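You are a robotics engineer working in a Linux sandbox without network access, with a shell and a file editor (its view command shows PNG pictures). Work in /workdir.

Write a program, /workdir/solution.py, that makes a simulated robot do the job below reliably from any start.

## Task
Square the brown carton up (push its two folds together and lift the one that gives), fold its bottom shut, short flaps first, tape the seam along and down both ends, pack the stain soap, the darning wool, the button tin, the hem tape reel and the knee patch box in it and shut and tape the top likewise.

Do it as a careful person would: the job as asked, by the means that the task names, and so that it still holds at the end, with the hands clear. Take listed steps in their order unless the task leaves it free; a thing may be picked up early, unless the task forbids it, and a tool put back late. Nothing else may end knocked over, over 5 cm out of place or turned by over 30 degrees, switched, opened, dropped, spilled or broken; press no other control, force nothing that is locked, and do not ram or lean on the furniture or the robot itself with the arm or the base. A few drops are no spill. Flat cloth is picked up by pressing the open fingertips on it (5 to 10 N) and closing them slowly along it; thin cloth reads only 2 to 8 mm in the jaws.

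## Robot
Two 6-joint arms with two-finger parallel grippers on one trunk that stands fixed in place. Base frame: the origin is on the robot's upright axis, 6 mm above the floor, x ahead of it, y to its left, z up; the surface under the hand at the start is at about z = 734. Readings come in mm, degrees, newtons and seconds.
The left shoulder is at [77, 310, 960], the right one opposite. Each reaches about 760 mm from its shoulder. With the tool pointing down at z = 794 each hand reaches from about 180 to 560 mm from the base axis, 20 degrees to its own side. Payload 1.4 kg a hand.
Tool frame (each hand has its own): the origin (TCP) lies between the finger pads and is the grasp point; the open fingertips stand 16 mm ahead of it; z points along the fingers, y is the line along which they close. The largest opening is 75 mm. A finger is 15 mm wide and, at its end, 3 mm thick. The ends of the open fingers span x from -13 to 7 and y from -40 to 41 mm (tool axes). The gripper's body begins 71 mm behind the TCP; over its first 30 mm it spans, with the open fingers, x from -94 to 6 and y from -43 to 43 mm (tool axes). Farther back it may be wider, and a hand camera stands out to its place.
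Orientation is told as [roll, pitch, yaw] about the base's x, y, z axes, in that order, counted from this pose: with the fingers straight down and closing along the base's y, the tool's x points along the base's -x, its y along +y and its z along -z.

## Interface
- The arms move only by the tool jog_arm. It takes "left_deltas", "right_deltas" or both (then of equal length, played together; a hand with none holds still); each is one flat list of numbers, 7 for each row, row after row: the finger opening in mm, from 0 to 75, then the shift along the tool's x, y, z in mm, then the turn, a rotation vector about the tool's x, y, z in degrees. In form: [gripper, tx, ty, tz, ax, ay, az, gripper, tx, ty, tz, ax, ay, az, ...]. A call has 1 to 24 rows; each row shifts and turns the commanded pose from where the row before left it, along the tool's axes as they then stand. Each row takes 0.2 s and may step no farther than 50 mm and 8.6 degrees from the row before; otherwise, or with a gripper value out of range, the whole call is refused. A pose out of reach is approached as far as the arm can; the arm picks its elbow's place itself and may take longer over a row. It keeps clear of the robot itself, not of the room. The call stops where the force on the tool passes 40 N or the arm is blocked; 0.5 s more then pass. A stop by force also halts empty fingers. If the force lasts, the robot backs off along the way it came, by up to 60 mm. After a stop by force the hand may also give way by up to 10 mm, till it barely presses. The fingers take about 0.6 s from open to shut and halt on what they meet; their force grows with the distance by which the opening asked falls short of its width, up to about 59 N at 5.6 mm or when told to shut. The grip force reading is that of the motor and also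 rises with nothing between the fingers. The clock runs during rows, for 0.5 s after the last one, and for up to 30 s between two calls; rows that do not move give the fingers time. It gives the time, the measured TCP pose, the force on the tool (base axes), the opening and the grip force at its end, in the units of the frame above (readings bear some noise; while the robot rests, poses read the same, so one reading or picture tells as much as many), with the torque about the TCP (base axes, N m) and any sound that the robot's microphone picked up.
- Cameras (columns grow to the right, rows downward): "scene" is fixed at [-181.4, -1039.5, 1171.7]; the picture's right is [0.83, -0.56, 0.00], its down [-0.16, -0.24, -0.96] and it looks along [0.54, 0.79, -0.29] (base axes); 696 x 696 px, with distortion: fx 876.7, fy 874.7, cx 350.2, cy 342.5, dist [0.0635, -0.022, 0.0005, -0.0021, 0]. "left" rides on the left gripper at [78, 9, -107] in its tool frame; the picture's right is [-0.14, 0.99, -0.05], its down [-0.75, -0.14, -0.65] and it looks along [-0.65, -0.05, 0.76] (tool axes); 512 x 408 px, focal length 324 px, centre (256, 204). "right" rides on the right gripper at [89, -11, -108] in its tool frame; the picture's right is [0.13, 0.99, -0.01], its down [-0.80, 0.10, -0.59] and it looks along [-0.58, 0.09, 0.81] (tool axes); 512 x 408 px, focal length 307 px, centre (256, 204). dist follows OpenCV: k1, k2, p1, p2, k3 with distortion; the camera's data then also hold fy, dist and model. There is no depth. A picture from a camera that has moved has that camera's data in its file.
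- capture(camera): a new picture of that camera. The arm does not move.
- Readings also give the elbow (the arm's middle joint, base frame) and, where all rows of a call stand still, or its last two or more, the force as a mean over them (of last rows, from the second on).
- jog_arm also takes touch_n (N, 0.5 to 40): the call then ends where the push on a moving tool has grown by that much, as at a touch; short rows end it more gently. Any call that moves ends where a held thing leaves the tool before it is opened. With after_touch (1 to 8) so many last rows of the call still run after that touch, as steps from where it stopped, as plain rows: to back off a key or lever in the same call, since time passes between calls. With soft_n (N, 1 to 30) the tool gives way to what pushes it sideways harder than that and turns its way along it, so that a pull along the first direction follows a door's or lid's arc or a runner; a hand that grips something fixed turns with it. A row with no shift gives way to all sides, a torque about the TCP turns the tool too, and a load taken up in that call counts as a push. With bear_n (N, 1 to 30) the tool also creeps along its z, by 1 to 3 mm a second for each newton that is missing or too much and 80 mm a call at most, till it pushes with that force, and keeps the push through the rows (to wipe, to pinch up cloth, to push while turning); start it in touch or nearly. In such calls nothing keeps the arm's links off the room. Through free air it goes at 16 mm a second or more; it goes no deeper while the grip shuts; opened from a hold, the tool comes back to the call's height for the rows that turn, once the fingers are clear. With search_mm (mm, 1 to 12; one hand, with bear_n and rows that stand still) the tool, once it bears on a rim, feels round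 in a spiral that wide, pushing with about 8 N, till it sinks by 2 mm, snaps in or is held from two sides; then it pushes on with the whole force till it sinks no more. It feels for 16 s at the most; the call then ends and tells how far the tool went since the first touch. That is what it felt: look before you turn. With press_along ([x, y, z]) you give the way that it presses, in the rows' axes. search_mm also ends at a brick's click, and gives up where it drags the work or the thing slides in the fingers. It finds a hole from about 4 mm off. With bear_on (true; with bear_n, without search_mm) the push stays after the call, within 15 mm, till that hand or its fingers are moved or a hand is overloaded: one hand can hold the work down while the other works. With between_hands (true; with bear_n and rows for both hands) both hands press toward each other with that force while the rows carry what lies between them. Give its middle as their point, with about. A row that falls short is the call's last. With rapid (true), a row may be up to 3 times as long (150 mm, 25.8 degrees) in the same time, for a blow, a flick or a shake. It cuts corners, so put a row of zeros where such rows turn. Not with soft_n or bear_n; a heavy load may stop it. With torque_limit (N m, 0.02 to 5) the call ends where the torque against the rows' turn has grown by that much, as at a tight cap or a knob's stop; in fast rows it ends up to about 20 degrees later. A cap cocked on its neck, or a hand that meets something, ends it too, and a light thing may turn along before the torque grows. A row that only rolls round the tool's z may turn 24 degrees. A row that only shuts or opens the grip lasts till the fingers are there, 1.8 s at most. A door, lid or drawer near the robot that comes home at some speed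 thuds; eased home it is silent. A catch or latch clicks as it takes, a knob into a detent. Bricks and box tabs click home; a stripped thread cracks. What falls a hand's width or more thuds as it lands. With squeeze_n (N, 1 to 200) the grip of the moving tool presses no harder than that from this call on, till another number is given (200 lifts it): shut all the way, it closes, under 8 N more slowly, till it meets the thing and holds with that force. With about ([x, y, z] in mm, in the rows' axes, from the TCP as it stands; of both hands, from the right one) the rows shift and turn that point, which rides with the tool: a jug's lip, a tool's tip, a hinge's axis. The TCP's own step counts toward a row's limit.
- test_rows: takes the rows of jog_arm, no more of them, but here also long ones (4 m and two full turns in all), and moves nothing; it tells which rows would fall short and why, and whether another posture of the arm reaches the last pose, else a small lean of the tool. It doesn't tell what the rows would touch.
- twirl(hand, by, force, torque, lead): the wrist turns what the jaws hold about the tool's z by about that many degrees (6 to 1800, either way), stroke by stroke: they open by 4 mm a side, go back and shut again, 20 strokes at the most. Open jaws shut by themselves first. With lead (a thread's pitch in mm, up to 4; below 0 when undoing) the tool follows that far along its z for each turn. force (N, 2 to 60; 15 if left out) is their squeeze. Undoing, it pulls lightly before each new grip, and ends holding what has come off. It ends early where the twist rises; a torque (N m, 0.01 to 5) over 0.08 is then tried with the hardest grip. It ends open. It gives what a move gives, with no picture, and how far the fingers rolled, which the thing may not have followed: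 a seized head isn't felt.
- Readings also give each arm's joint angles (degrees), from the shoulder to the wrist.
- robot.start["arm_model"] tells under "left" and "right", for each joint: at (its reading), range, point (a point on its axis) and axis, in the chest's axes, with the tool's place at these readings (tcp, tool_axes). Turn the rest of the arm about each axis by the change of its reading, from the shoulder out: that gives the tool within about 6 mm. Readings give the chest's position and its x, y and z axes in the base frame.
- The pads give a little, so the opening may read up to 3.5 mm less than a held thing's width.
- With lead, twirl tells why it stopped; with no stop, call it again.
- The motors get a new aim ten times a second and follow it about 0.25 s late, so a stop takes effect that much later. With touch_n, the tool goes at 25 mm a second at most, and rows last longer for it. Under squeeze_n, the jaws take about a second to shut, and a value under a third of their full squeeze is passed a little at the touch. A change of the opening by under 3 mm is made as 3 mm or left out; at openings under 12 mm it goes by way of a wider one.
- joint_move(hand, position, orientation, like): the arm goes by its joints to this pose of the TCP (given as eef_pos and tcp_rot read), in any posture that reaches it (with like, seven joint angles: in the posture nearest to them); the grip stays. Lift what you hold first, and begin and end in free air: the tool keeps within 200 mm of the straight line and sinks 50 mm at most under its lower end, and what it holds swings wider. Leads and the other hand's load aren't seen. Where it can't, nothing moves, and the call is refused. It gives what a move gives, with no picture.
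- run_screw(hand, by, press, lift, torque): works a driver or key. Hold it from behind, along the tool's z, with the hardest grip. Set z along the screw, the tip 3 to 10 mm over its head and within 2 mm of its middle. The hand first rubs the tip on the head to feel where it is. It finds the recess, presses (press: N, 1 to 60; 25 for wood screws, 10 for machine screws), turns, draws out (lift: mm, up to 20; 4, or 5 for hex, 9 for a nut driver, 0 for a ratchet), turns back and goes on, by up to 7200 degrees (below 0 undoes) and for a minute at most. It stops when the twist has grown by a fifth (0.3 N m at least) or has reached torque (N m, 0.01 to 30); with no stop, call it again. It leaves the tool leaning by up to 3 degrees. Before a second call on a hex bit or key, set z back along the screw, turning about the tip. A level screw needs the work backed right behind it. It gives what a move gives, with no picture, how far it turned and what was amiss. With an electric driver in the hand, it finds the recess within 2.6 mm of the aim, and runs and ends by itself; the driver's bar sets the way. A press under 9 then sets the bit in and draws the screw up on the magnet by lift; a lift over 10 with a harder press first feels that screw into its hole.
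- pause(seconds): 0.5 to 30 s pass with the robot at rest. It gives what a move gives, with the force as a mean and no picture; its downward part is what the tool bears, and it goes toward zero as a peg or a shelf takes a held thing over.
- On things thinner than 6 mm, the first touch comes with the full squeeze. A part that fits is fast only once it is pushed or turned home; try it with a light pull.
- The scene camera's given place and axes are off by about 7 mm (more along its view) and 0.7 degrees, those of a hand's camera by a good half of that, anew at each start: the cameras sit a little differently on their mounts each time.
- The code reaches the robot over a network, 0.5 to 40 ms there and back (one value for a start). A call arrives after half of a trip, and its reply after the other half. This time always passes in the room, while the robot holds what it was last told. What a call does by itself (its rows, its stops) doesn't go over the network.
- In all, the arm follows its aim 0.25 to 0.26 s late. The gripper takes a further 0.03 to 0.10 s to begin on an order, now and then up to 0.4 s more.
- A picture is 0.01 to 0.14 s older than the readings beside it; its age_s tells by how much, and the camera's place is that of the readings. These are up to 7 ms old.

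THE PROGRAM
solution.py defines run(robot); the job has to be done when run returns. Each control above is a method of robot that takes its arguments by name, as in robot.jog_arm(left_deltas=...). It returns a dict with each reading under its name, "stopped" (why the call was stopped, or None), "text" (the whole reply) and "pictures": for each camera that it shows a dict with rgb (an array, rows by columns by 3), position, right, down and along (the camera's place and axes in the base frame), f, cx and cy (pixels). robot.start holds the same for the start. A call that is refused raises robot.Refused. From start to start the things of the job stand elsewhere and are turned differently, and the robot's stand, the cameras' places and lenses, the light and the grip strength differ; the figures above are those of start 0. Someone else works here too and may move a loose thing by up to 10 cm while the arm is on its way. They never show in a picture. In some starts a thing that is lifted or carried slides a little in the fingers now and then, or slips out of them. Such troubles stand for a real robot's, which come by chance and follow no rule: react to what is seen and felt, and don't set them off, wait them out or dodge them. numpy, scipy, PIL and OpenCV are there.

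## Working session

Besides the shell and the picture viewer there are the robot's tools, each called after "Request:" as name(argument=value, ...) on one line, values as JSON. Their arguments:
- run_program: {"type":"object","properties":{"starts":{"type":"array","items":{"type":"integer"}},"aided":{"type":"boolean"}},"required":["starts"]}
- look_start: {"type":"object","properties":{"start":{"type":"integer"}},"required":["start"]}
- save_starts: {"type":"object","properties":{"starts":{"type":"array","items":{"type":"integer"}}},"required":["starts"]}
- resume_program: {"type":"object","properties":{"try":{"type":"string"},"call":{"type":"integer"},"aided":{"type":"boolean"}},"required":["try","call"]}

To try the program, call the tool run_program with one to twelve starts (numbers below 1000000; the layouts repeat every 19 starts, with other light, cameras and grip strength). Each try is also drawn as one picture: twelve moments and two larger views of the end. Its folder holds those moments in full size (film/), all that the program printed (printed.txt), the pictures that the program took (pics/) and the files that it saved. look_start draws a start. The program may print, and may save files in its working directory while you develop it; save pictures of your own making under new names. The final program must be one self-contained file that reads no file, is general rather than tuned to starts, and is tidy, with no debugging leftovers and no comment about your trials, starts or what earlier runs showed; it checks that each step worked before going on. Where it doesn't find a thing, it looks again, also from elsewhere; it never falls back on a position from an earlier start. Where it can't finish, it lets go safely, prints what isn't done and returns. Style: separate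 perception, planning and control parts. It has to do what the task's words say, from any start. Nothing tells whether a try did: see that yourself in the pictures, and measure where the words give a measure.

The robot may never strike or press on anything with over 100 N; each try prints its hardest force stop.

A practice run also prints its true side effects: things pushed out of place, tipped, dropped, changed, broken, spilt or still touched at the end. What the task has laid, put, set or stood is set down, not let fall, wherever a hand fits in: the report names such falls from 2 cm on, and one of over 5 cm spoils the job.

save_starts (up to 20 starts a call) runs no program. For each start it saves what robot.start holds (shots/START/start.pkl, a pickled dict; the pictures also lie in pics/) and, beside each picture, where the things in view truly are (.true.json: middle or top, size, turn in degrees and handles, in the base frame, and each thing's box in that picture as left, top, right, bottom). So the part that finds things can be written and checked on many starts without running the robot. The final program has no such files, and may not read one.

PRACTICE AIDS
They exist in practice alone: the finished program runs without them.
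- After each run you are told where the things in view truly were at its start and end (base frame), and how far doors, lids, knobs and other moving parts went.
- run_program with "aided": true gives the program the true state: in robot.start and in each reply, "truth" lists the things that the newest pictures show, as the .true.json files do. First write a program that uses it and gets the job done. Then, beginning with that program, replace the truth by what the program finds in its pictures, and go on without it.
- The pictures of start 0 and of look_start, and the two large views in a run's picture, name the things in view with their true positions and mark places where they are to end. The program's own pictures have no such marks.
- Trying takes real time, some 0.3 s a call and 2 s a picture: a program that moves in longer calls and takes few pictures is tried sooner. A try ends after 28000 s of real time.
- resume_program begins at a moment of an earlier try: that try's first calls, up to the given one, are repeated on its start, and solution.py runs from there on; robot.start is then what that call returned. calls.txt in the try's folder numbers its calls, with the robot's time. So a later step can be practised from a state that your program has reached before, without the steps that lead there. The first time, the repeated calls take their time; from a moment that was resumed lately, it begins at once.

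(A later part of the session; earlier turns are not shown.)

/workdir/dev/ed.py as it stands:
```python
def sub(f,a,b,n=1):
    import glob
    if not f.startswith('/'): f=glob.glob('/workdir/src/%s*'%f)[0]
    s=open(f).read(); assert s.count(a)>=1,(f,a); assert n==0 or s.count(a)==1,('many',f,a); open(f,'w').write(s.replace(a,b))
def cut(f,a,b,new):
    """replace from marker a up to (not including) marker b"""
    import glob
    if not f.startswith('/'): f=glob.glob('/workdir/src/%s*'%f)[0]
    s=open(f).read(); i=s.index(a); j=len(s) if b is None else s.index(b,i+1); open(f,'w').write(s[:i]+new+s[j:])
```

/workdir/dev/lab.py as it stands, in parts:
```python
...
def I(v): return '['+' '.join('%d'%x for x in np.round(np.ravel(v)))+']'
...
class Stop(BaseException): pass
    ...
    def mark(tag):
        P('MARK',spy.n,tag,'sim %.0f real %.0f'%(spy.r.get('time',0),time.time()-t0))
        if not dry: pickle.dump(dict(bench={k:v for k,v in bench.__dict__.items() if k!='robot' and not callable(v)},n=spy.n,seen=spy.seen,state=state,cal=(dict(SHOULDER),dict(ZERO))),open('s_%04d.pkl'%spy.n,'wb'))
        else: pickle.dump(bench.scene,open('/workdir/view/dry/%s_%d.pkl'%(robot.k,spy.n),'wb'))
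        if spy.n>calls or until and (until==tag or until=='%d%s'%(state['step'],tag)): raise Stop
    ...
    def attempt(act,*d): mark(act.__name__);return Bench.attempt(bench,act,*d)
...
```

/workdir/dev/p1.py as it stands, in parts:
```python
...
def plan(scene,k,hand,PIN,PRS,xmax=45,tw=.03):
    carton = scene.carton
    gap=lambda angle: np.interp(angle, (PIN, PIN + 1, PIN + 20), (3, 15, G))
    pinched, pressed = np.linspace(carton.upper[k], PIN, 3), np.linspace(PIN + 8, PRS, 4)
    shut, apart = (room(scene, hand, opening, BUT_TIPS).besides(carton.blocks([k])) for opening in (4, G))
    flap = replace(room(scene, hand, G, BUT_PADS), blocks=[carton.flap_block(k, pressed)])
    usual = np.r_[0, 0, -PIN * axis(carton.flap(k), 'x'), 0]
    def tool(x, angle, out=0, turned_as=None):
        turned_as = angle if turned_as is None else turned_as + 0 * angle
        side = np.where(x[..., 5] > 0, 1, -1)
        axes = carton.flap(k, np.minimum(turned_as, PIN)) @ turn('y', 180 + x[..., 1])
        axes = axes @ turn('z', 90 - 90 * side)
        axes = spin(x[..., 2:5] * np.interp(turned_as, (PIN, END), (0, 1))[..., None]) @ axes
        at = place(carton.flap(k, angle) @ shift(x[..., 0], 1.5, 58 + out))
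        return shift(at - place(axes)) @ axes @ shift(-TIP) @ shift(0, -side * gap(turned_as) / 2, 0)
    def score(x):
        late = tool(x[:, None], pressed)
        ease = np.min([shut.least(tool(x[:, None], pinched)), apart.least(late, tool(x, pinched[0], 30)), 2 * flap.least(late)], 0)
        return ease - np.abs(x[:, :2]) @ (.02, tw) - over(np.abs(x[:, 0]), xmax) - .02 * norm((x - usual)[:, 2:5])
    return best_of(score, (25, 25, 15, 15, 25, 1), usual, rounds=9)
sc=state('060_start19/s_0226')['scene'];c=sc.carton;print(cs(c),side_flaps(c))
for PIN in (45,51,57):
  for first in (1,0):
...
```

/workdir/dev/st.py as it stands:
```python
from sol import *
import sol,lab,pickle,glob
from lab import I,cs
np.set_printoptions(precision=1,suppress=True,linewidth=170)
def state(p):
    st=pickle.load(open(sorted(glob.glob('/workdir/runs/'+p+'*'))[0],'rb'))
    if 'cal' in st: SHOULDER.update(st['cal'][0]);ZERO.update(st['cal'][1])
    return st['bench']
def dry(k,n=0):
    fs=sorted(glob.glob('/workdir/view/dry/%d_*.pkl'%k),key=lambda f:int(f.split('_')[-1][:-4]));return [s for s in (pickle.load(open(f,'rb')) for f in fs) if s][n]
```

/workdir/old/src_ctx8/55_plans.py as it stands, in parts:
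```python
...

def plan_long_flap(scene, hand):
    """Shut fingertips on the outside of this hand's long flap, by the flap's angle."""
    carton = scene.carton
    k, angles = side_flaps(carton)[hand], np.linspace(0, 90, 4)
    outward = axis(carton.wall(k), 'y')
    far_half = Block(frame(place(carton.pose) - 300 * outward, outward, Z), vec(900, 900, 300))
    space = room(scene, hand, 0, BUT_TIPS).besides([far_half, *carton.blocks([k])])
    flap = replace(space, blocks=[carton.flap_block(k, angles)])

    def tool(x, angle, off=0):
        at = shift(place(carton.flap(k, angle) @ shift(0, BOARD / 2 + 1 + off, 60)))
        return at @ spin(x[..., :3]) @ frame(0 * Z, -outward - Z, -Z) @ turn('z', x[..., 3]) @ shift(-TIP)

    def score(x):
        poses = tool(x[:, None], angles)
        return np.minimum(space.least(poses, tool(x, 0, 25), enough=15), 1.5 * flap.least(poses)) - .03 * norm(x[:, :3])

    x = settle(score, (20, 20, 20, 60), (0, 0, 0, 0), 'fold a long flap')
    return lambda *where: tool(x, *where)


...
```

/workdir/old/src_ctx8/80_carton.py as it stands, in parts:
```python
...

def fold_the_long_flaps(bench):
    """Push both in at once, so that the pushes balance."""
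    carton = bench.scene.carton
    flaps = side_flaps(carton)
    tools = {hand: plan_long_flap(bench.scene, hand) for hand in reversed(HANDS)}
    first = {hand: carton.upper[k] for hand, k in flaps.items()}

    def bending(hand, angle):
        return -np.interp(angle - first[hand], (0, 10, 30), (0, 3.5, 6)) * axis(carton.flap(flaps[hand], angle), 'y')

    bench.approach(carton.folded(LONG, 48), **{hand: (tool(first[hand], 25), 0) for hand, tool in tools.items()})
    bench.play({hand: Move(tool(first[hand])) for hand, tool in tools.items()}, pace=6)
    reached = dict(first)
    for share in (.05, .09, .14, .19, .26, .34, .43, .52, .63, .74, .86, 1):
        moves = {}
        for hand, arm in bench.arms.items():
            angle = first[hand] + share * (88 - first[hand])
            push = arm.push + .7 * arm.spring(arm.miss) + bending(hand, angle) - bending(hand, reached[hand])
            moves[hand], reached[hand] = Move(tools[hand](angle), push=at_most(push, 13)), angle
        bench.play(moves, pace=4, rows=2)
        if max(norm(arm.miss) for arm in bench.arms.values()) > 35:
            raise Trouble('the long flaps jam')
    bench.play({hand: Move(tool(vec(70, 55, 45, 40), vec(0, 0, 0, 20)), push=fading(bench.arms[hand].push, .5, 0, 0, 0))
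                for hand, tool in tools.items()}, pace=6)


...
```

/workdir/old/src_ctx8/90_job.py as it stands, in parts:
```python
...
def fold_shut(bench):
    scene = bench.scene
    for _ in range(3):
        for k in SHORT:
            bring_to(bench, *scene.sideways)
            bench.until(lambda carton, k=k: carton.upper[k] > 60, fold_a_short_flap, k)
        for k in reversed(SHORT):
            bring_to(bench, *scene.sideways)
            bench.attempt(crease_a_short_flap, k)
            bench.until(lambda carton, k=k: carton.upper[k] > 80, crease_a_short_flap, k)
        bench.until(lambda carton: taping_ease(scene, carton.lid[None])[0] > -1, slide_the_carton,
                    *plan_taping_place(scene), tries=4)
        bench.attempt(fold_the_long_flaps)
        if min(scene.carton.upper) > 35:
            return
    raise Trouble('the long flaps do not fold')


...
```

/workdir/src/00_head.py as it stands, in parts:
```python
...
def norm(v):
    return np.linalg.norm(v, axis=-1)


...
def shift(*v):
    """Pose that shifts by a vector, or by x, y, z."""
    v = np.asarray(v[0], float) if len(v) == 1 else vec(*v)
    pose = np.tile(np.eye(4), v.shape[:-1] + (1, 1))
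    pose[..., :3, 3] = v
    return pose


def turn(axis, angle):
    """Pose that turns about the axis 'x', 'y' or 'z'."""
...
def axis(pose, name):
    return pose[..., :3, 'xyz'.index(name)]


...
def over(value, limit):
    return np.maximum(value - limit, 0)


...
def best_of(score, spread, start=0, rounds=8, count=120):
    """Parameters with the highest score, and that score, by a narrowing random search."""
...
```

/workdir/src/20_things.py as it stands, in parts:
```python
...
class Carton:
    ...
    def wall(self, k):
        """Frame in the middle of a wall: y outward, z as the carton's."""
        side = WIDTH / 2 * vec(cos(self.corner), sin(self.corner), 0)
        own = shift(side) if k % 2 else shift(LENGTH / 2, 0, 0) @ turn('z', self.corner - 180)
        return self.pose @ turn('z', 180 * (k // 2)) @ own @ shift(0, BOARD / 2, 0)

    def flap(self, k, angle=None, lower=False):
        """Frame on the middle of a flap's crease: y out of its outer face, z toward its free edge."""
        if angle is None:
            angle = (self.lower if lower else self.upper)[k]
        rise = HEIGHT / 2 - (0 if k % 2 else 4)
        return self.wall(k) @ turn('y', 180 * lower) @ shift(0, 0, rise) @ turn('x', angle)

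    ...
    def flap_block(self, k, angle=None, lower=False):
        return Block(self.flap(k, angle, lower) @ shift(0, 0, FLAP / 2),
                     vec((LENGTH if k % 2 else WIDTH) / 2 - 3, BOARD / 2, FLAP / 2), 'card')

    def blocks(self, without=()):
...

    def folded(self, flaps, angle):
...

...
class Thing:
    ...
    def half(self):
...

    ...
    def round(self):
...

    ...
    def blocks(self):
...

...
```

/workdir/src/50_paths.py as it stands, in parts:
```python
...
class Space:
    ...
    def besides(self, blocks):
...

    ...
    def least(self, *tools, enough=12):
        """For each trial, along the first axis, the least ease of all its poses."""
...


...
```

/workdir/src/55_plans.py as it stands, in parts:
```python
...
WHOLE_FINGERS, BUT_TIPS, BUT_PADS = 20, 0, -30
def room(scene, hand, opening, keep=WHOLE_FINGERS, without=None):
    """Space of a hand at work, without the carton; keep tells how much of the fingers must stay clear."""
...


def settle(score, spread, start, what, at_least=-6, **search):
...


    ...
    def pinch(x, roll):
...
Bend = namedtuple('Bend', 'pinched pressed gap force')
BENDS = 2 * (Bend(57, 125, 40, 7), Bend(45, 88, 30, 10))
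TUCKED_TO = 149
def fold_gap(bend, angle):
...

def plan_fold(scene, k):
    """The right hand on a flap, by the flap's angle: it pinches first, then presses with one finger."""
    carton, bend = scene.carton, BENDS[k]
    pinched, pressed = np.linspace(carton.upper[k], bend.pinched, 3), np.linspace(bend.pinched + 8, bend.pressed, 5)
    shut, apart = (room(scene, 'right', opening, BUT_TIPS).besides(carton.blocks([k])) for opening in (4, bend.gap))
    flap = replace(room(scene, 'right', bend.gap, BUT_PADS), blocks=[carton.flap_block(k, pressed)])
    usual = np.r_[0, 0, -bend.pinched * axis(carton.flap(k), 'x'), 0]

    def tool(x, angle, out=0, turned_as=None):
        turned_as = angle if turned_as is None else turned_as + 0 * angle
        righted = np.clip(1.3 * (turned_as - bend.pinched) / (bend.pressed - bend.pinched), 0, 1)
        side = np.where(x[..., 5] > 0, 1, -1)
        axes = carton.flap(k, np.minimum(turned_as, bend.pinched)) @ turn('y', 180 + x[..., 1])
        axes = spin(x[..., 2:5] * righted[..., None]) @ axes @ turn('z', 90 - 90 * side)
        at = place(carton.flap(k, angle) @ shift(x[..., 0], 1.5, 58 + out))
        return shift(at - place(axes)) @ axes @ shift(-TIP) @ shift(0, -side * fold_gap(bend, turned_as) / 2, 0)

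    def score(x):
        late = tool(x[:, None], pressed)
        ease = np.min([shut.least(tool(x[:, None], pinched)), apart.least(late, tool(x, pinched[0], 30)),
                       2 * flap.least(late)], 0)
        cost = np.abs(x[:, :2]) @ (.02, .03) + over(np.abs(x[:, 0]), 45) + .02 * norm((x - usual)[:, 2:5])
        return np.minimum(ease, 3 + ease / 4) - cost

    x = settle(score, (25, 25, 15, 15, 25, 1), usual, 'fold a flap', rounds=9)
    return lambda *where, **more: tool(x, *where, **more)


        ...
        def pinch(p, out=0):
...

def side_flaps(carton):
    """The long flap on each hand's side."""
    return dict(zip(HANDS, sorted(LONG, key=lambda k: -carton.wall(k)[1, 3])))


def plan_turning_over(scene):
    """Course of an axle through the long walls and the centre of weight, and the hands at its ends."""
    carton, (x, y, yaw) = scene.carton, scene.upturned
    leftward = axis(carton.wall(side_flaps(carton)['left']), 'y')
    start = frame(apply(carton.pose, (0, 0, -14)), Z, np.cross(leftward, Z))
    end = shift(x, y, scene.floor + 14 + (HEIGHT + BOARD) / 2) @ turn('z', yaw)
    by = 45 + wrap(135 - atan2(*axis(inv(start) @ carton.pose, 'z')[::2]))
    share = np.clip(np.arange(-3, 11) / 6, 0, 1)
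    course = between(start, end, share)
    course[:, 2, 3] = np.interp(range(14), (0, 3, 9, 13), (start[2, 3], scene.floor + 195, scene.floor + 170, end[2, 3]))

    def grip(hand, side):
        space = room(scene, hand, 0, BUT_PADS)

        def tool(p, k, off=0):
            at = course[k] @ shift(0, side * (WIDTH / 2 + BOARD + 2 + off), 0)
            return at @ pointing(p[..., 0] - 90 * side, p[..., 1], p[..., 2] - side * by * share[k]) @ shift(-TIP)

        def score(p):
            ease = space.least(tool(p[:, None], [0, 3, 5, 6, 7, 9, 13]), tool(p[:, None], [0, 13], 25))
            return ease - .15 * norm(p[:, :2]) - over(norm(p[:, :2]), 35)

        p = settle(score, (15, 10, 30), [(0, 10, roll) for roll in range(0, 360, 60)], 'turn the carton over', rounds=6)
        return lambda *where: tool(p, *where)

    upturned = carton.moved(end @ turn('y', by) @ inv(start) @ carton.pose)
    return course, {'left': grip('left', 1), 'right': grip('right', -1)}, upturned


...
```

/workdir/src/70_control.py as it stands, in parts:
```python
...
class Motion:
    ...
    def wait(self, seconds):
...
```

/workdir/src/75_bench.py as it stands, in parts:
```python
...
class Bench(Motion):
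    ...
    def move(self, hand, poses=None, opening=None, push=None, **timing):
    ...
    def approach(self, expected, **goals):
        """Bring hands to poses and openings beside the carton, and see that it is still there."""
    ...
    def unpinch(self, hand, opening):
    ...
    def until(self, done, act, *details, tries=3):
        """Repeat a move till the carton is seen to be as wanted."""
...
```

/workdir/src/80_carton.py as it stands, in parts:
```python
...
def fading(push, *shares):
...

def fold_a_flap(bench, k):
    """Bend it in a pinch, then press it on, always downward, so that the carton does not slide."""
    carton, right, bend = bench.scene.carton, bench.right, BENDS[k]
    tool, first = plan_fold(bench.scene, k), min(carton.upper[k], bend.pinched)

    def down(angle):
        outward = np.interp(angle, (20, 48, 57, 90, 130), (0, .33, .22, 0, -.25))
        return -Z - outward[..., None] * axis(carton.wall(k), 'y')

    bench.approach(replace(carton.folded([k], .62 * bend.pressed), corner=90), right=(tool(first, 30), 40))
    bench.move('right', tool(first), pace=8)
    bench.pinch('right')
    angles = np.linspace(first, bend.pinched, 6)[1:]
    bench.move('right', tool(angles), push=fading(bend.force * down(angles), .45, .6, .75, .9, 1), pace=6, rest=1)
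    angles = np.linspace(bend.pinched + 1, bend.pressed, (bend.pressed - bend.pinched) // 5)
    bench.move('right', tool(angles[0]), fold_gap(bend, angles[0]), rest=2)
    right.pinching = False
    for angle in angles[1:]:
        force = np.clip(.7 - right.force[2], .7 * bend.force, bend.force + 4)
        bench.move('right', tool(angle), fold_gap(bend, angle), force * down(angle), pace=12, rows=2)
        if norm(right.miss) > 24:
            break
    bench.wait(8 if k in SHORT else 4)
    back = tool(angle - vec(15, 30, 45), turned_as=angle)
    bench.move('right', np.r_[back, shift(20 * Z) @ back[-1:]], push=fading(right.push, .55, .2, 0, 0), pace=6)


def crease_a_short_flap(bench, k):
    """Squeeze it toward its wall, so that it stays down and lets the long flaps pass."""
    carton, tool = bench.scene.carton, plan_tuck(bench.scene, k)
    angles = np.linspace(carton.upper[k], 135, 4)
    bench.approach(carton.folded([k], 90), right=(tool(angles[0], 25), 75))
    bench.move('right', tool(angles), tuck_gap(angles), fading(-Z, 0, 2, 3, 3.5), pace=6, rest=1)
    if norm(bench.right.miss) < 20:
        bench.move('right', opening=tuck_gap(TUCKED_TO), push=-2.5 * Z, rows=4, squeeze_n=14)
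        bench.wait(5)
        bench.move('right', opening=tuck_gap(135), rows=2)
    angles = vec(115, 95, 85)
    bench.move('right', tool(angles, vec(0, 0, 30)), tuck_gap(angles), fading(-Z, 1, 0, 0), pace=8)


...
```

```bash
cd /workdir && cat > dev/last <<'E'
#!/bin/bash
# dev/last [from to width]: log of the newest run without travel lines
d=$(ls -d /workdir/runs/*_start* | tail -1); b=$(basename $d); /workdir/dev/seg ${b%%_*} ${b##*start} ${1:-0} ${2:-9999} ${3:-140} | grep -v " go:\| park:\|still_there True\|^      true [TF]\|heard: rip"
E
chmod +x dev/last; dev/last
```

```text
resumed /workdir/runs/060_start19/s_0226.pkl 0.5048675597923447
MARK 226 fold_a_flap sim 472 real 0
230 fold_a_f:123 R[468 -112 964] m[4 -1 4] F[0 0 1] g40
231 pinch:117 C[463 -198 864] y174 t0 sq87 u[93 0 92 -1] R[470 -110 965] m[1 -3 4] F[0 0 1] g2
233 fold_a_f:126 C[462 -210 864] y174 t0 sq88 u[90 0 92 44] R[466 -161 948] m[1 5 3] F[1 -1 -10] g2
234 fold_a_f:128 C[462 -210 864] y174 t0 sq88 u[90 0 92 60] l[0 4 0 -2] R[464 -173 933] m[3 13 13] F[0 0 -9] g15
235 fold_a_f:132 C[461 -210 864] y173 t0 sq88 u[90 0 92 71] l[0 4 0 -2] R[463 -179 925] m[3 12 16] F[-1 -2 -7] g18
236 fold_a_f:132 C[461 -209 864] y173 t0 sq89 u[90 0 92 72] l[0 3 0 -1] R[463 -180 924] m[3 7 13] F[-1 -1 -5] g25
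237 fold_a_f:132 C[461 -209 864] y173 t0 sq89 u[90 0 92 73] R[463 -182 925] m[2 2 8] F[-1 -1 -6] g28
238 fold_a_f:132 C[462 -209 864] y173 t0 sq89 u[90 0 92 80] R[463 -183 921] m[2 0 8] F[-1 -2 -5] g28
239 fold_a_f:132 C[462 -209 864] y173 t0 sq89 u[90 0 92 87] R[463 -184 917] m[2 -1 8] F[-1 -1 -3] g28
240 fold_a_f:132 C[462 -209 864] y173 t0 sq89 u[90 0 92 90] R[463 -183 915] m[2 -3 5] F[-1 -1 -5] g28
241 fold_a_f:132 C[462 -208 864] y173 t0 sq89 u[91 0 92 90] R[463 -183 914] m[2 -4 0] F[1 0 -8] g28
243 fold_a_f:137 C[462 -208 864] y173 t0 sq88 u[90 0 92 52] R[467 -168 968] m[0 0 6] F[-1 0 2] g28
246 == find_carton C[460 -199 860] y174 t1 sq89 u[88 -1 90 51] (1.4s) 
      true C[462 -208 864] y173 t0 sq88 u[90 0 92 52]
MARK 246 fold_a_flap sim 510 real 47
250 fold_a_f:123 R[450 -278 963] m[2 2 5] F[0 0 1] g40
251 pinch:117 C[463 -209 865] y173 t0 sq88 u[90 -1 92 52] R[452 -277 964] m[0 1 4] F[-1 0 2] g2
253 fold_a_f:126 C[462 -202 864] y174 t0 sq87 u[90 44 92 52] R[457 -228 949] m[-1 -6 2] F[1 1 -11] g2
254 fold_a_f:128 C[463 -196 864] y174 t0 sq87 u[90 46 92 52] R[456 -222 939] m[1 -7 7] F[1 1 -11] g15
255 fold_a_f:132 C[463 -195 864] y174 t0 sq87 u[90 44 92 52] l[0 -3 0 0] R[451 -227 935] m[5 5 8] F[0 4 -10] g19
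256 fold_a_f:132 C[463 -195 864] y174 t0 sq87 u[90 28 92 52] l[0 -3 0 0] R[448 -234 938] m[6 19 2] F[2 5 -13] g23
257 fold_a_f:132 C[431 -156 868] y-164 t3 sq87 u[90 19 92 52] R[434 -213 928] m[18 2 11] F[3 3 -14] g28
258 fold_a_f:132 C[431 -180 879] y-154 t18 sq87 u[90 33 92 52] l[0 7 0 0] R[459 -239 929] m[-9 29 8] F[0 6 -11] g30
260 fold_a_f:137 C[399 -151 871] y-151 t6 sq87 u[90 19 92 52] R[446 -240 987] m[1 0 2] F[0 0 0] g31
261 back_off:64 C[386 -124 864] y-151 t0 sq87 u[90 19 92 52] R[422 -274 1031] m[-2 2 1] F[0 1 -1] g31
264 == find_carton C[381 -116 863] y-150 t1 sq88 u[87 19 93 52] (1.2s) 
      true C[386 -124 864] y-151 t0 sq87 u[90 19 92 52]
MARK 264 x sim 548 real 100
stopped
END 264 sim 548 real 100 cpu 6
```

```bash
cd /workdir && dev/py - <<'E'
s=open('dev/p1.py').read();s=s[:s.index('for PIN in')]
s=s.replace("usual, rounds=9)","[usual+(a*60,b*70,0,0,0,0) for a in(-1,1) for b in (-1,1)], rounds=9)")
exec(s)
for PIN,G,END,xm in ((57,30,88,60),(57,30,88,75),(63,30,88,75),(63,30,88,85),(70,30,88,85)):
  for first in (1,0):
    for k in LONG:
      sc.carton=c if first else c.folded([4-k],50)
      print(PIN,xm,'first' if first else 'second',k,[(h[0],I(r[0]),round(r[1])) for h in HANDS for r in [plan(sc,k,h,PIN,88,xm,.01)]])
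E
```

```text
C[460 -191 860] y175 t1 sq87 u[91 -1 91 -1] {'left': 3, 'right': 1}
57 60 first 1 [('l', '[58 82 69 20 -24 -1]', 8), ('r', '[57 72 62 14 4 0]', 10)]
57 60 first 3 [('l', '[-59 -79 -67 28 4 1]', 8), ('r', '[-41 -84 -55 19 -1 0]', 4)]
57 60 second 1 [('l', '[59 94 76 21 -6 0]', 3), ('r', '[60 76 58 15 9 0]', 7)]
57 60 second 3 [('l', '[-62 -88 -70 36 -6 2]', 3), ('r', '[-59 -85 -69 28 -7 2]', 0)]
57 75 first 1 [('l', '[74 81 88 0 -50 0]', 8), ('r', '[67 67 61 -1 -1 0]', 10)]
57 75 first 3 [('l', '[-64 -82 -64 45 8 1]', 9), ('r', '[-47 -80 -58 7 -1 1]', 3)]
57 75 second 1 [('l', '[74 81 67 11 -6 -1]', 6), ('r', '[74 66 60 2 6 -1]', 10)]
57 75 second 3 [('l', '[-75 -84 -71 44 -8 4]', 8), ('r', '[-75 -64 -51 6 -12 1]', 2)]
63 75 first 1 [('l', '[65 81 89 8 -37 -1]', 4), ('r', '[75 62 74 8 1 0]', 8)]
63 75 first 3 [('l', '[-55 -82 -105 42 19 1]', 9), ('r', '[-48 -80 -65 18 -1 0]', 1)]
63 75 second 1 [('l', '[68 80 72 12 -6 0]', 2), ('r', '[74 64 75 24 16 -1]', 9)]
63 75 second 3 [('l', '[-70 -81 -66 57 -16 2]', 6), ('r', '[-75 -64 -64 0 -4 1]', -1)]
63 85 first 1 [('l', '[68 81 90 7 -51 0]', 5), ('r', '[78 61 81 6 -4 0]', 9)]
63 85 first 3 [('l', '[-62 -80 -85 42 10 1]', 7), ('r', '[-48 -80 -65 18 -1 0]', 1)]
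63 85 second 1 [('l', '[85 80 69 8 2 -1]', 3), ('r', '[85 52 77 -9 4 -2]', 9)]
63 85 second 3 [('l', '[-72 -79 -65 47 -10 1]', 5), ('r', '[-85 -56 -50 12 -9 2]', 1)]
70 85 first 1 [('l', '[64 91 105 11 -56 0]', 2), ('r', '[72 65 103 -4 -15 -1]', 8)]
70 85 first 3 [('l', '[-73 -83 -106 42 14 0]', 7), ('r', '[-56 -73 -60 24 -4 1]', -2)]
70 85 second 1 [('l', '[85 81 86 15 -21 0]', 2), ('r', '[85 51 85 -9 4 -2]', 6)]
70 85 second 3 [('l', '[-85 -85 -104 48 11 0]', 7), ('r', '[-85 -55 -69 4 0 1]', -2)]
```

```bash
cd /workdir && dev/py - <<'E'
from ed import *
sub('55',"Bend(45, 88, 30, 10)","Bend(62, 88, 30, 9)")
sub('55','''def plan_fold(scene, k):
    """The right hand on a flap''','''def plan_fold(scene, hand, k):
    """A hand on a flap''')
sub('55',"(room(scene, 'right', opening, BUT_TIPS).besides(carton.blocks([k])) for opening in (4, bend.gap))","(room(scene, hand, opening, BUT_TIPS).besides(carton.blocks([k])) for opening in (4, bend.gap))")
sub('55',"room(scene, 'right', bend.gap, BUT_PADS)","room(scene, hand, bend.gap, BUT_PADS)")
sub('55',"""        cost = np.abs(x[:, :2]) @ (.02, .03) + over(np.abs(x[:, 0]), 45) + .02 * norm((x - usual)[:, 2:5])
        return np.minimum(ease, 3 + ease / 4) - cost

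    x = settle(score, (25, 25, 15, 15, 25, 1), usual, 'fold a flap', rounds=9)""","""        return ease - .02 * np.abs(x[:, :2]).sum(1) - over(np.abs(x[:, 0]), aside) - .02 * norm((x - usual)[:, 2:5])

    starts = usual + np.outer((-1, 0, 1), (aside, 70, 0, 0, 0, 0))
    x = settle(score, (20, 20, 15, 15, 25, 1), starts, 'fold a flap', -8, rounds=9)""")
sub('55',"'x'), 0]\n","'x'), 0]\n    aside = carton.flap_block(k).half[0] - 30\n")
cut('80',"def fold_a_flap","def crease_a_short_flap",'''def fold_a_flap(bench, k):
    """Bend it in a pinch, then press it on, always downward, so that the carton does not slide."""
    carton, bend = bench.scene.carton, BENDS[k]
    hand = 'left' if k == left_flap(carton) else 'right'
    arm, tool, first = bench.arms[hand], plan_fold(bench.scene, hand, k), min(carton.upper[k], bend.pinched)

    def down(angle):
        outward = np.interp(angle, (20, 45, 57, 90, 130), (0, .25, .22, 0, -.25))
        return -Z - outward[..., None] * axis(carton.wall(k), 'y')

    bench.approach(replace(carton.folded([k], .62 * bend.pressed), corner=90), **{hand: (tool(first, 30), 40)})
    bench.move(hand, tool(first), pace=8)
    bench.pinch(hand)
    angles = np.linspace(first, bend.pinched, 6)[1:]
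    bench.move(hand, tool(angles), push=fading(bend.force * down(angles), .5, .7, .8, .9, 1), pace=6, rest=1)
    angles = np.linspace(bend.pinched + 1, bend.pressed, (bend.pressed - bend.pinched) // 5)
    bench.move(hand, tool(angles[0]), fold_gap(bend, angles[0]), rest=2)
    arm.pinching = False
    for angle in angles[1:]:
        force = np.clip(.7 - arm.force[2], .7 * bend.force, bend.force + 4)
        bench.move(hand, tool(angle), fold_gap(bend, angle), force * down(angle), pace=12, rows=2)
        if norm(arm.miss) > 24:
            break
    bench.wait(8 if k in SHORT else 4)
    back = tool(angle - vec(15, 30, 45), turned_as=angle)
    bench.move(hand, np.r_[back, shift(20 * Z) @ back[-1:]], push=fading(arm.push, .55, .2, 0, 0), pace=6)


''')
cut('55',"def side_flaps","def plan_turning_over",'''def left_flap(carton):
    return max(LONG, key=lambda k: carton.wall(k)[1, 3])


''')
sub('55',"side_flaps(carton)['left']","left_flap(carton)")
E
```

```text
(no output)
```

Request:
resume_program(try="060_start19", call=226, aided=true)

```text
start 19: the program ran to its end; ended at 569 s after 39 calls; force stops 0; side effects: none; picture: runs/065_start19/film.png
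truly, at the start (base frame, mm): stain soap middle [551.0, 109.0, 757.0], turned -174.0 degrees; brown carton inside top [454.0, -152.0, 816.0], turned -72.0 degrees; darning wool middle [459.0, 69.0, 763.0], turned 110.0 degrees; button tin middle [356.0, 53.0, 757.0], turned -112.0 degrees; hem tape reel middle [458.0, 171.0, 757.0], turned 121.0 degrees; knee patch box middle [358.0, 139.0, 754.0], turned -122.0 degrees; brown carton left bottom flap middle [405.0, -131.0, 746.0], turned to 0.0 degrees (shut 90.0, open 0.0); brown carton front bottom flap middle [412.0, -166.0, 739.0], turned to 0.0 degrees (shut 90.0, open 0.0); brown carton left wall middle [486.0, -105.0, 746.0], turned to 2.0 degrees (shut 90.0, open 0.0); brown carton back bottom flap middle [458.0, -308.0, 748.0], turned to 0.0 degrees (shut 90.0, open 0.0); brown carton left top flap middle [567.0, -79.0, 746.0], turned to 0.0 degrees (shut 90.0, open 0.0); brown carton right bottom flap middle [472.0, -341.0, 742.0], turned to -0.0 degrees (shut 90.0, open 0.0); brown carton back wall middle [542.0, -281.0, 748.0], turned to 178.0 degrees (shut 90.0, open 0.0); brown carton front top flap middle [581.0, -111.0, 739.0], turned to 0.0 degrees (shut 90.0, open 0.0); goods board middle [461.0, 110.0, 740.0], turned -85.0 degrees; brown carton right wall middle [553.0, -315.0, 742.0], turned to 2.0 degrees (shut 90.0, open 0.0)
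truly, at the end (base frame, mm): brown carton middle [473.0, -127.0, 864.0], turned 174.0 degrees; stain soap middle [551.0, 109.0, 757.0], turned -174.0 degrees; darning wool middle [459.0, 69.0, 763.0], turned 110.0 degrees; button tin middle [356.0, 53.0, 757.0], turned -112.0 degrees; hem tape reel middle [458.0, 171.0, 757.0], turned 121.0 degrees; knee patch box middle [358.0, 139.0, 754.0], turned -122.0 degrees; brown carton back bottom flap middle [455.0, -249.0, 938.0], turned to 52.6 degrees (shut 90.0, open 0.0); brown carton right bottom flap middle [389.0, -197.0, 910.0], turned to 90.4 degrees (shut 90.0, open 0.0); brown carton right wall middle [351.0, -192.0, 864.0], turned to 87.4 degrees (shut 90.0, open 0.0); brown carton back wall middle [452.0, -279.0, 864.0], turned to 92.6 degrees (shut 90.0, open 0.0); brown carton front bottom flap middle [471.0, -149.0, 946.0], turned to 35.8 degrees (shut 90.0, open 0.0); brown carton left bottom flap middle [536.0, -209.0, 910.0], turned to 91.5 degrees (shut 90.0, open 0.0); brown carton right top flap middle [351.0, -192.0, 779.0], turned to -0.0 degrees (shut 90.0, open 0.0); brown carton back top flap middle [452.0, -278.0, 775.0], turned to 1.3 degrees (shut 90.0, open 0.0); goods board middle [461.0, 110.0, 740.0], turned -85.0 degrees; brown carton front top flap middle [473.0, -128.0, 775.0], turned to 2.0 degrees (shut 90.0, open 0.0)
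truly, parts that move: brown carton left bottom flap turns from 90 (shut) to 0 (open) degrees: 0 at the start, 0 to 91.6 on the way, 91.5 at the end; brown carton front bottom flap turns from 90 (shut) to 0 (open) degrees: 0 at the start, -1.6 to 68.7 on the way, 35.8 at the end; brown carton left wall turns from 90 (shut) to 0 (open) degrees: 2 at the start, 2 to 89 on the way, 88.2 at the end; brown carton back bottom flap turns from 90 (shut) to 0 (open) degrees: 0 at the start, -1.2 to 90.4 on the way, 52.6 at the end; brown carton left top flap turns from 90 (shut) to 0 (open) degrees: 0 at the start, 0 to 0 on the way, 0 at the end; brown carton right bottom flap turns from 90 (shut) to 0 (open) degrees: -0 at the start, -0 to 94.4 on the way, 90.4 at the end; brown carton back wall turns from 90 (shut) to 0 (open) degrees: 178 at the start, 91 to 178 on the way, 92.6 at the end; brown carton front top flap turns from 90 (shut) to 0 (open) degrees: 0 at the start, -5.2 to 2.3 on the way, 2 at the end
```

```bash
cd /workdir && dev/last
```

```text
resumed /workdir/runs/060_start19/s_0226.pkl 0.28284271247450743
MARK 226 fold_a_flap sim 472 real 0
231 fold_a_f:124 L[401 -105 964] m[0 -2 5] F[0 0 0] g40
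232 pinch:117 C[462 -198 865] y174 t1 sq87 u[93 0 92 -2] L[401 -106 966] m[0 -2 4] F[0 0 -1] g2
235 fold_a_f:127 C[462 -203 864] y173 t0 sq88 u[90 0 92 63] L[394 -164 935] m[2 4 4] F[0 -1 -10] g2
236 fold_a_f:129 C[461 -207 864] y173 t0 sq89 u[91 0 92 69] l[0 3 0 -2] L[393 -169 926] m[3 6 7] F[0 -1 -9] g14
237 fold_a_f:133 C[461 -206 864] y173 t0 sq89 u[90 0 92 61] l[0 3 0 -2] L[394 -167 936] m[-1 -3 -8] F[1 -3 -12] g18
238 fold_a_f:133 C[462 -204 864] y173 t0 sq89 u[90 0 92 52] L[396 -162 943] m[-3 -14 -17] F[5 -6 -19] g26
239 fold_a_f:133 C[460 -215 864] y171 t0 sq88 u[90 0 92 52] l[0 4 0 -5] L[394 -170 951] m[-1 -10 -24] F[8 -10 -22] g32
241 fold_a_f:138 C[460 -211 864] y170 t0 sq88 u[90 0 92 36] L[395 -153 977] m[1 -3 7] F[0 0 0] g30
242 back_off:64 L[356 -137 1022] m[1 -1 4] F[-1 1 1] g30
246 == find_carton C[457 -201 860] y171 t1 sq88 u[90 -2 92 37] (1.4s) 
      true C[460 -210 864] y171 t0 sq88 u[90 0 92 36]
MARK 246 fold_a_flap sim 526 real 74
251 fold_a_f:124 C[460 -211 864] y170 t0 sq88 u[90 0 92 36] R[376 -269 969] m[0 1 2] F[-4 0 2] g40
252 pinch:117 C[460 -212 865] y170 t1 sq87 u[90 -1 92 36] R[376 -268 968] m[0 1 3] F[-4 0 2] g2
254 fold_a_f:127 C[461 -206 864] y171 t0 sq87 u[90 61 92 36] R[385 -209 939] m[-2 -6 1] F[1 0 -10] g2
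255 fold_a_f:129 C[460 -206 864] y171 t0 sq87 u[90 74 92 36] R[385 -202 925] m[-2 -9 10] F[0 0 -7] g16
256 fold_a_f:133 C[461 -206 864] y171 t0 sq87 u[91 68 92 36] R[386 -203 933] m[-2 -1 -4] F[0 1 -9] g20
257 fold_a_f:133 C[463 -204 864] y174 t0 sq87 u[90 67 92 36] R[388 -207 938] m[-4 8 -11] F[2 2 -13] g26
258 fold_a_f:133 C[463 -203 864] y175 t0 sq87 u[94 90 92 36] R[385 -201 925] m[-1 7 1] F[0 1 -13] g30
259 fold_a_f:133 R[389 -199 926] m[-5 6 -6] F[0 1 -13] g30
261 fold_a_f:138 C[462 -203 864] y174 t0 sq87 u[90 53 92 36] R[382 -215 976] m[0 2 3] F[-2 0 1] g30
265 == find_carton C[461 -195 860] y175 t1 sq88 u[87 54 89 37] (1.3s) 
      true C[462 -203 864] y175 t0 sq87 u[90 53 92 36]
MARK 265 x sim 569 real 134
stopped
END 265 sim 569 real 134 cpu 6
```

```bash
cd /workdir
cp old/src_ctx8/55_plans.py old/src_ctx8/80_carton.py old/src_ctx8/90_job.py src/ && dev/py - <<'E'
from ed import *
sub('55',"def plan_long_flap(",'''BROKEN_AT = 48


def plan_breaking(scene, k):
    """The right hand pinching a long flap, by the flap's angle."""
    carton = scene.carton
    shut, apart = (room(scene, 'right', opening, BUT_TIPS).besides(carton.blocks([k])) for opening in (4, 40))

    def tool(x, angle, out=0):
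        at = carton.flap(k, angle) @ shift(x[..., 0], 0, 56 + out)
        return at @ turn('y', 180 + x[..., 1]) @ turn('z', 180 * (x[..., 2] > 0)) @ shift(-TIP)

    def score(x):
        bent = shut.least(tool(x[:, None], np.linspace(carton.upper[k], BROKEN_AT, 3)), enough=8)
        ease = np.minimum(bent, apart.least(tool(x[:, None], vec(carton.upper[k], 22), 30)))
        return ease - .02 * np.abs(x[:, :2]).sum(1) - over(np.abs(x[:, 0]), 65)

    x = settle(score, (20, 20, 1), np.outer((-1, 0, 1), (50, 65, 0)), 'bend a long flap')
    return lambda *where: tool(x, *where)


def plan_long_flap(''')
sub('80',"def fold_the_long_flaps(",'''def break_a_long_crease(bench, k):
    """Bend a long flap in a pinch; unbroken, its crease is so stiff that a push would shift the carton."""
    carton, tool = bench.scene.carton, plan_breaking(bench.scene, k)
    angles = np.linspace(carton.upper[k], BROKEN_AT, 6)
    down = -Z - np.outer(np.interp(angles[1:], (20, BROKEN_AT), (0, .2)), axis(carton.wall(k), 'y'))
    bench.approach(carton.folded([k], 22), right=(tool(angles[0], 30), 40))
    bench.move('right', tool(angles[0]), pace=8)
    bench.pinch('right')
    bench.move('right', tool(angles[1:]), push=fading(down, 5, 7, 8, 8, 8), pace=6, rest=10)
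    bench.move('right', tool(vec(39, 30, 22)), push=fading(-Z, 5, 2, 0), pace=6)
    bench.unpinch('right', 30)
    bench.move('right', tool(22, 30))


def fold_the_long_flaps(''')
sub('80',"for share in (.05, .09, .14, .19, .26, .34, .43, .52, .63, .74, .86, 1):","for share in np.linspace(.1, 1, 10):")
sub('80',"(0, 10, 30), (0, 3.5, 6))","(0, 26), (0, 6))")
sub('90',"        bench.attempt(fold_the_long_flaps)\n","        for k in LONG:\n            bench.until(lambda carton, k=k: carton.upper[k] > 13, break_a_long_crease, k)\n        bench.attempt(fold_the_long_flaps)\n")
from st import *
import importlib,sol;importlib.reload(sol)
E
dev/py - <<'E'
from st import *
sc=state('060_start19/s_0226')['scene'];c=sc.carton
def settle(score,spread,start,what,at_least=-6,**k):
    x,best=best_of(score,spread,np.array(start,float),**k);print(I(x),'%.1f'%best,end=' ');return x
sol.settle=settle
for A in (44,48,52,56):
  sol.BROKEN_AT=A
  for other in (0,24):
    for k in LONG: sc.carton=c.folded([4-k],other);plan_breaking(sc,k)
  print()
E
```

```text
[0 22 1] 7.6 [0 -21 -1] 7.6 [56 54 2] 5.8 [-45 -80 -1] 5.5 
[0 81 3] 6.4 [-5 -82 -2] 6.3 [38 77 2] 5.7 [-55 -75 -1] 5.4 
[28 82 1] 5.8 [-32 -85 -1] 5.7 [37 77 1] 5.7 [-65 -67 -1] 4.9 
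[34 81 2] 5.7 [-39 -84 -1] 4.1 [38 77 1] 5.7 [-65 -66 -1] 3.4 
```

```bash
cd /workdir && dev/py - <<'E'
from ed import *
sub('55',"BROKEN_AT = 48","BROKEN_AT, BROKEN_REST = 52, 27")
sub('55',"vec(carton.upper[k], 22), 30)","vec(carton.upper[k], BROKEN_REST), 40)")
sub('80',"carton.folded([k], 22), right=(tool(angles[0], 30), 40)","carton.folded([k], BROKEN_REST), right=(tool(angles[0], 40), 40)")
sub('80',"tool(vec(39, 30, 22))","tool(np.linspace(BROKEN_AT, BROKEN_REST, 4)[1:])")
sub('80',"tool(22, 30))","tool(BROKEN_REST, 40))")
sub('90',"carton.upper[k] > 13","carton.upper[k] > 17")
E
cat > dev/h1.py <<'E'
for k in (1,3): b.attempt(break_a_long_crease,k)
b.attempt(fold_the_long_flaps)
mark('x')
raise Stop
E
```

```text
(no output)
```

Request:
resume_program(try="060_start19", call=226, aided=true)

```text
start 19: the program ran to its end; ended at 628 s after 66 calls; force stops 0; side effects: none; picture: runs/066_start19/film.png
truly, at the start (base frame, mm): stain soap middle [551.0, 109.0, 757.0], turned -174.0 degrees; brown carton inside top [454.0, -152.0, 816.0], turned -72.0 degrees; darning wool middle [459.0, 69.0, 763.0], turned 110.0 degrees; button tin middle [356.0, 53.0, 757.0], turned -112.0 degrees; hem tape reel middle [458.0, 171.0, 757.0], turned 121.0 degrees; knee patch box middle [358.0, 139.0, 754.0], turned -122.0 degrees; brown carton left bottom flap middle [405.0, -131.0, 746.0], turned to 0.0 degrees (shut 90.0, open 0.0); brown carton front bottom flap middle [412.0, -166.0, 739.0], turned to 0.0 degrees (shut 90.0, open 0.0); brown carton left wall middle [486.0, -105.0, 746.0], turned to 2.0 degrees (shut 90.0, open 0.0); brown carton back bottom flap middle [458.0, -308.0, 748.0], turned to 0.0 degrees (shut 90.0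, open 0.0); brown carton left top flap middle [567.0, -79.0, 746.0], turned to 0.0 degrees (shut 90.0, open 0.0); brown carton right bottom flap middle [472.0, -341.0, 742.0], turned to -0.0 degrees (shut 90.0, open 0.0); brown carton back wall middle [542.0, -281.0, 748.0], turned to 178.0 degrees (shut 90.0, open 0.0); brown carton front top flap middle [581.0, -111.0, 739.0], turned to 0.0 degrees (shut 90.0, open 0.0); goods board middle [461.0, 110.0, 740.0], turned -85.0 degrees; brown carton right wall middle [553.0, -315.0, 742.0], turned to 2.0 degrees (shut 90.0, open 0.0)
truly, at the end (base frame, mm): brown carton middle [475.0, -129.0, 864.0], turned 174.0 degrees; stain soap middle [551.0, 109.0, 757.0], turned -174.0 degrees; darning wool middle [459.0, 69.0, 763.0], turned 110.0 degrees; button tin middle [356.0, 53.0, 757.0], turned -112.0 degrees; hem tape reel middle [458.0, 171.0, 757.0], turned 121.0 degrees; knee patch box middle [358.0, 139.0, 754.0], turned -122.0 degrees; brown carton back bottom flap middle [455.0, -255.0, 942.0], turned to 44.0 degrees (shut 90.0, open 0.0); brown carton right bottom flap middle [390.0, -199.0, 910.0], turned to 90.3 degrees (shut 90.0, open 0.0); brown carton right wall middle [353.0, -193.0, 864.0], turned to 87.4 degrees (shut 90.0, open 0.0); brown carton back wall middle [452.0, -281.0, 864.0], turned to 92.6 degrees (shut 90.0, open 0.0); brown carton front bottom flap middle [473.0, -156.0, 942.0], turned to 44.5 degrees (shut 90.0, open 0.0); brown carton left bottom flap middle [537.0, -212.0, 910.0], turned to 91.6 degrees (shut 90.0, open 0.0); brown carton right top flap middle [353.0, -193.0, 779.0], turned to -0.0 degrees (shut 90.0, open 0.0); brown carton back top flap middle [452.0, -280.0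, 775.0], turned to 1.9 degrees (shut 90.0, open 0.0); brown carton front top flap middle [475.0, -129.0, 775.0], turned to -0.0 degrees (shut 90.0, open 0.0); goods board middle [461.0, 110.0, 740.0], turned -85.0 degrees
truly, parts that move: brown carton left bottom flap turns from 90 (shut) to 0 (open) degrees: 0 at the start, 0 to 91.6 on the way, 91.6 at the end; brown carton front bottom flap turns from 90 (shut) to 0 (open) degrees: 0 at the start, -1.5 to 88.6 on the way, 44.5 at the end; brown carton left wall turns from 90 (shut) to 0 (open) degrees: 2 at the start, 2 to 87.6 on the way, 87.4 at the end; brown carton back bottom flap turns from 90 (shut) to 0 (open) degrees: 0 at the start, -1.1 to 86.7 on the way, 44 at the end; brown carton left top flap turns from 90 (shut) to 0 (open) degrees: 0 at the start, 0 to 0 on the way, 0 at the end; brown carton right bottom flap turns from 90 (shut) to 0 (open) degrees: -0 at the start, -0 to 92.6 on the way, 90.3 at the end; brown carton back wall turns from 90 (shut) to 0 (open) degrees: 178 at the start, 91.8 to 178 on the way, 92.6 at the end; brown carton front top flap turns from 90 (shut) to 0 (open) degrees: 0 at the start, -1.3 to 1.6 on the way, -0 at the end
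245 Setback: the carton has moved.
```

```bash
cd /workdir && dev/last 0 999 160 | grep -v "unpinch\|back_off\|^    true"; dev/seg 060 21 291 372 150 | grep -v " go:\|^      true [TF]" | cut -c1-150 | grep "hold_the\|still\|!!\|held\[" | head -40
```

```text
resumed /workdir/runs/060_start19/s_0226.pkl 0.28284271247450743
MARK 226 break_a_long_crease sim 472 real 0
231 break_a_:160 R[423 -267 963] m[0 1 4] F[-6 0 2] g40
232 pinch:117 C[462 -202 865] y175 t1 sq87 u[93 -1 92 -1] R[424 -267 967] m[-1 1 1] F[-6 0 2] g2
234 break_a_:162 C[462 -199 864] y175 t0 sq87 u[90 51 92 -1] R[427 -216 944] m[-1 -5 1] F[0 1 -8] g2
235 break_a_:163 C[463 -201 864] y175 t0 sq88 u[90 27 92 -1] R[426 -238 961] m[-1 -1 1] F[-1 0 0] g2
237 break_a_:165 R[427 -220 997] m[0 0 0] F[0 0 0] g30
240 == find_carton C[460 -190 860] y175 t1 sq88 u[89 27 92 -1] (1.4s) 
      true C[463 -201 864] y175 t0 sq88 u[90 26 92 -1]
MARK 240 break_a_long_crease sim 505 real 44
245 == still_there False (0.2s) 
!! Setback: the carton has moved.
250 == find_carton C[460 -191 860] y175 t1 sq88 u[89 27 92 -1] (0.6s) 
      true C[463 -201 864] y175 t0 sq88 u[90 26 92 -1]
256 break_a_:160 R[408 -109 964] m[1 1 3] F[0 0 0] g40
257 pinch:117 C[462 -202 864] y175 t0 sq87 u[90 26 92 -1] R[409 -109 964] m[0 0 3] F[0 0 0] g2
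259 break_a_:162 C[463 -212 864] y173 t0 sq88 u[90 26 92 49] l[0 5 0 0] R[407 -158 944] m[-2 4 2] F[-2 -1 -7] g3
260 break_a_:163 C[462 -205 864] y174 t0 sq88 u[90 26 92 27] R[407 -136 959] m[-1 1 3] F[-2 0 1] g2
262 break_a_:165 R[407 -152 997] m[-1 -1 0] F[-2 -1 1] g29
267 == find_carton C[459 -195 861] y175 t1 sq87 u[90 27 93 27] (1.4s) 
      true C[462 -205 864] y174 t0 sq88 u[90 26 92 25]
MARK 267 fold_the_long_flaps sim 577 real 125
274 fold_the:179 C[463 -202 864] y174 t0 sq88 u[90 27 92 25] R[453 -245 968] m[0 -1 -1] F[1 0 0] g0 L[469 -140 962] m[0 -2 4] F[0 0 0] g0
275 fold_the:187 C[464 -203 864] y174 t0 sq87 u[90 33 92 31] L[469 -147 959] m[-1 -1 4] F[-1 0 1] g0 R[454 -238 964] m[0 -2 1] F[0 0 -1] g0
276 fold_the:187 C[464 -203 864] y174 t0 sq87 u[90 37 92 35] L[469 -151 957] m[-1 -2 3] F[-2 -1 1] g0 R[455 -233 961] m[0 -2 0] F[0 1 -2] g0
277 fold_the:187 C[464 -205 864] y174 t0 sq87 u[90 43 92 40] L[468 -159 954] m[-1 0 2] F[-2 -2 0] g0 R[455 -229 956] m[0 0 0] F[0 2 -3] g0
278 fold_the:187 C[464 -205 864] y174 t0 sq87 u[90 48 92 45] L[468 -163 950] m[-1 0 1] F[-2 -2 -1] g0 R[455 -225 952] m[0 0 0] F[0 2 -4] g0
279 fold_the:187 C[463 -205 864] y174 t0 sq87 u[90 55 92 48] L[467 -165 948] m[-1 -2 -2] F[-2 -3 -3] g0 R[455 -221 947] m[0 -1 0] F[0 2 -5] g0
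280 fold_the:187 C[463 -206 864] y174 t0 sq87 u[90 61 92 54] L[467 -170 945] m[-1 -1 -4] F[-1 -3 -4] g0 R[456 -218 941] m[0 -1 0] F[-1 0 -5] g0
281 fold_the:187 C[464 -207 864] y174 t0 sq87 u[90 65 92 65] l[0 3 0 -1] L[466 -175 937] m[-1 1 -2] F[-2 -1 -3] g0 R[456 -217 937] m[0 1 -2] F[0 1 -5] g0
282 fold_the:187 C[463 -207 864] y174 t0 sq87 u[90 76 92 73] l[0 3 0 -1] L[467 -177 930] m[-1 2 -1] F[-2 0 -4] g0 R[456 -213 926] m[0 0 4] F[-1 -1 -5] g0
283 fold_the:187 C[463 -207 864] y174 t0 sq87 u[90 82 92 82] l[0 4 0 -1] L[466 -179 923] m[-1 2 0] F[-2 1 -4] g0 R[456 -212 920] m[0 0 3] F[-1 -1 -5] g0
284 fold_the:187 C[463 -207 864] y174 t0 sq87 u[90 87 92 89] l[0 4 0 -1] L[465 -181 918] m[0 3 -1] F[-2 2 -4] g0 R[456 -212 915] m[-1 1 2] F[-1 -2 -4] g0
285 fold_the:190 C[464 -205 864] y174 t0 sq87 u[90 44 92 44] R[454 -249 975] m[-1 0 -2] F[-1 0 0] g0 L[468 -138 966] m[2 -1 6] F[-1 1 2] g0
292 == find_carton C[461 -195 862] y175 t2 sq88 u[88 46 93 47] (1.6s) 
      true C[464 -205 864] y174 t0 sq87 u[90 44 92 44]
MARK 292 x sim 628 real 179
stopped
END 292 sim 628 real 179 cpu 10
295 == still_there True (0.1s) 
299 take:33 R[376 -601 738] m[1 0 5] F[-1 1 5] g22 held[7 1 5]
300 take:33 R[373 -598 740] m[4 -3 7] F[0 1 7] g22 held[7 1 4]
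301 take:34 R[374 -600 813] m[2 -1 6] F[0 1 7] g22 held[5 2 4]
304 == still_there False (0.2s) 
306 lay_down:40 R[369 -601 774] m[5 0 -2] F[1 0 4] g22 held[7 2 4]
307 lay_down:42 R[376 -606 744] m[-2 5 -7] F[2 0 3] g22 held[8 1 4]
308 lay_down:44 R[373 -604 739] m[1 3 -2] F[2 0 -6] g22 held[8 2 4]
309 lay_down:50 R[373 -603 739] m[1 2 0] F[2 0 -3] g22 held[8 1 4]
!! Setback: the carton has moved.
319 == still_there True (0.1s) 
323 take:33 R[375 -604 739] m[-1 1 4] F[-1 1 4] g22 held[8 0 5]
324 take:33 R[373 -601 742] m[2 -2 5] F[-1 1 6] g22 held[7 1 4]
325 take:34 R[373 -600 812] m[1 -3 6] F[-1 1 7] g22 held[6 1 4]
328 == still_there True (0.2s) 
329 hold_the:79 C[455 -183 857] y173 t0 sq87 u[94 47 91 48] L[453 -181 954] m[-3 1 -2] F[0 0 -1] g75
330 hold_the:80 C[455 -183 857] y173 t0 sq87 u[94 90 91 90] L[452 -185 917] m[-2 5 -11] F[1 -1 -16] g21
331 hold_the:81 L[450 -187 918] m[0 7 -12] F[1 -1 -22] g21
335 lay_down:40 R[371 -600 775] m[3 -2 -1] F[1 0 4] g22 held[8 1 5]
336 lay_down:42 R[376 -608 744] m[-2 5 -6] F[1 0 3] g22 held[8 2 4]
337 lay_down:44 R[374 -605 739] m[1 2 0] F[1 0 -5] g22 held[8 2 5]
338 lay_down:50 R[374 -606 739] m[0 3 -1] F[1 0 -2] g22 held[8 2 5]
!! Setback: the long flaps do not lie flat.
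349 == still_there True (0.1s) 
353 take:33 R[374 -606 739] m[1 1 4] F[-1 1 3] g22 held[8 2 5]
354 take:33 C[439 -166 857] y169 t0 sq87 u[94 51 91 51] R[373 -603 741] m[3 -2 7] F[-1 1 7] g22 held[8 1 4]
355 take:34 C[440 -166 857] y169 t0 sq87 u[94 51 91 51] R[374 -603 812] m[1 -1 6] F[0 1 7] g22 held[6 1 4]
358 == still_there True (0.2s) 
359 hold_the:79 C[440 -166 857] y169 t0 sq87 u[94 51 91 51] L[436 -166 954] m[-1 0 -7] F[0 0 0] g66
360 hold_the:80 C[440 -166 857] y169 t0 sq87 u[94 90 91 90] L[439 -172 917] m[-4 5 -12] F[1 -1 -16] g20
361 hold_the:81 L[438 -172 917] m[-3 6 -12] F[1 -1 -21] g20
365 lay_down:40 R[370 -603 775] m[4 -2 -1] F[1 0 4] g22 held[8 2 5]
366 lay_down:42 R[375 -609 743] m[-1 4 -5] F[1 0 4] g22 held[7 1 5]
367 lay_down:44 R[372 -609 739] m[2 4 0] F[2 0 -5] g22 held[9 4 5]
368 lay_down:50 R[373 -608 739] m[1 3 0] F[1 0 -2] g22 held[9 3 5]
!! Setback: the long flaps do not lie flat.
```

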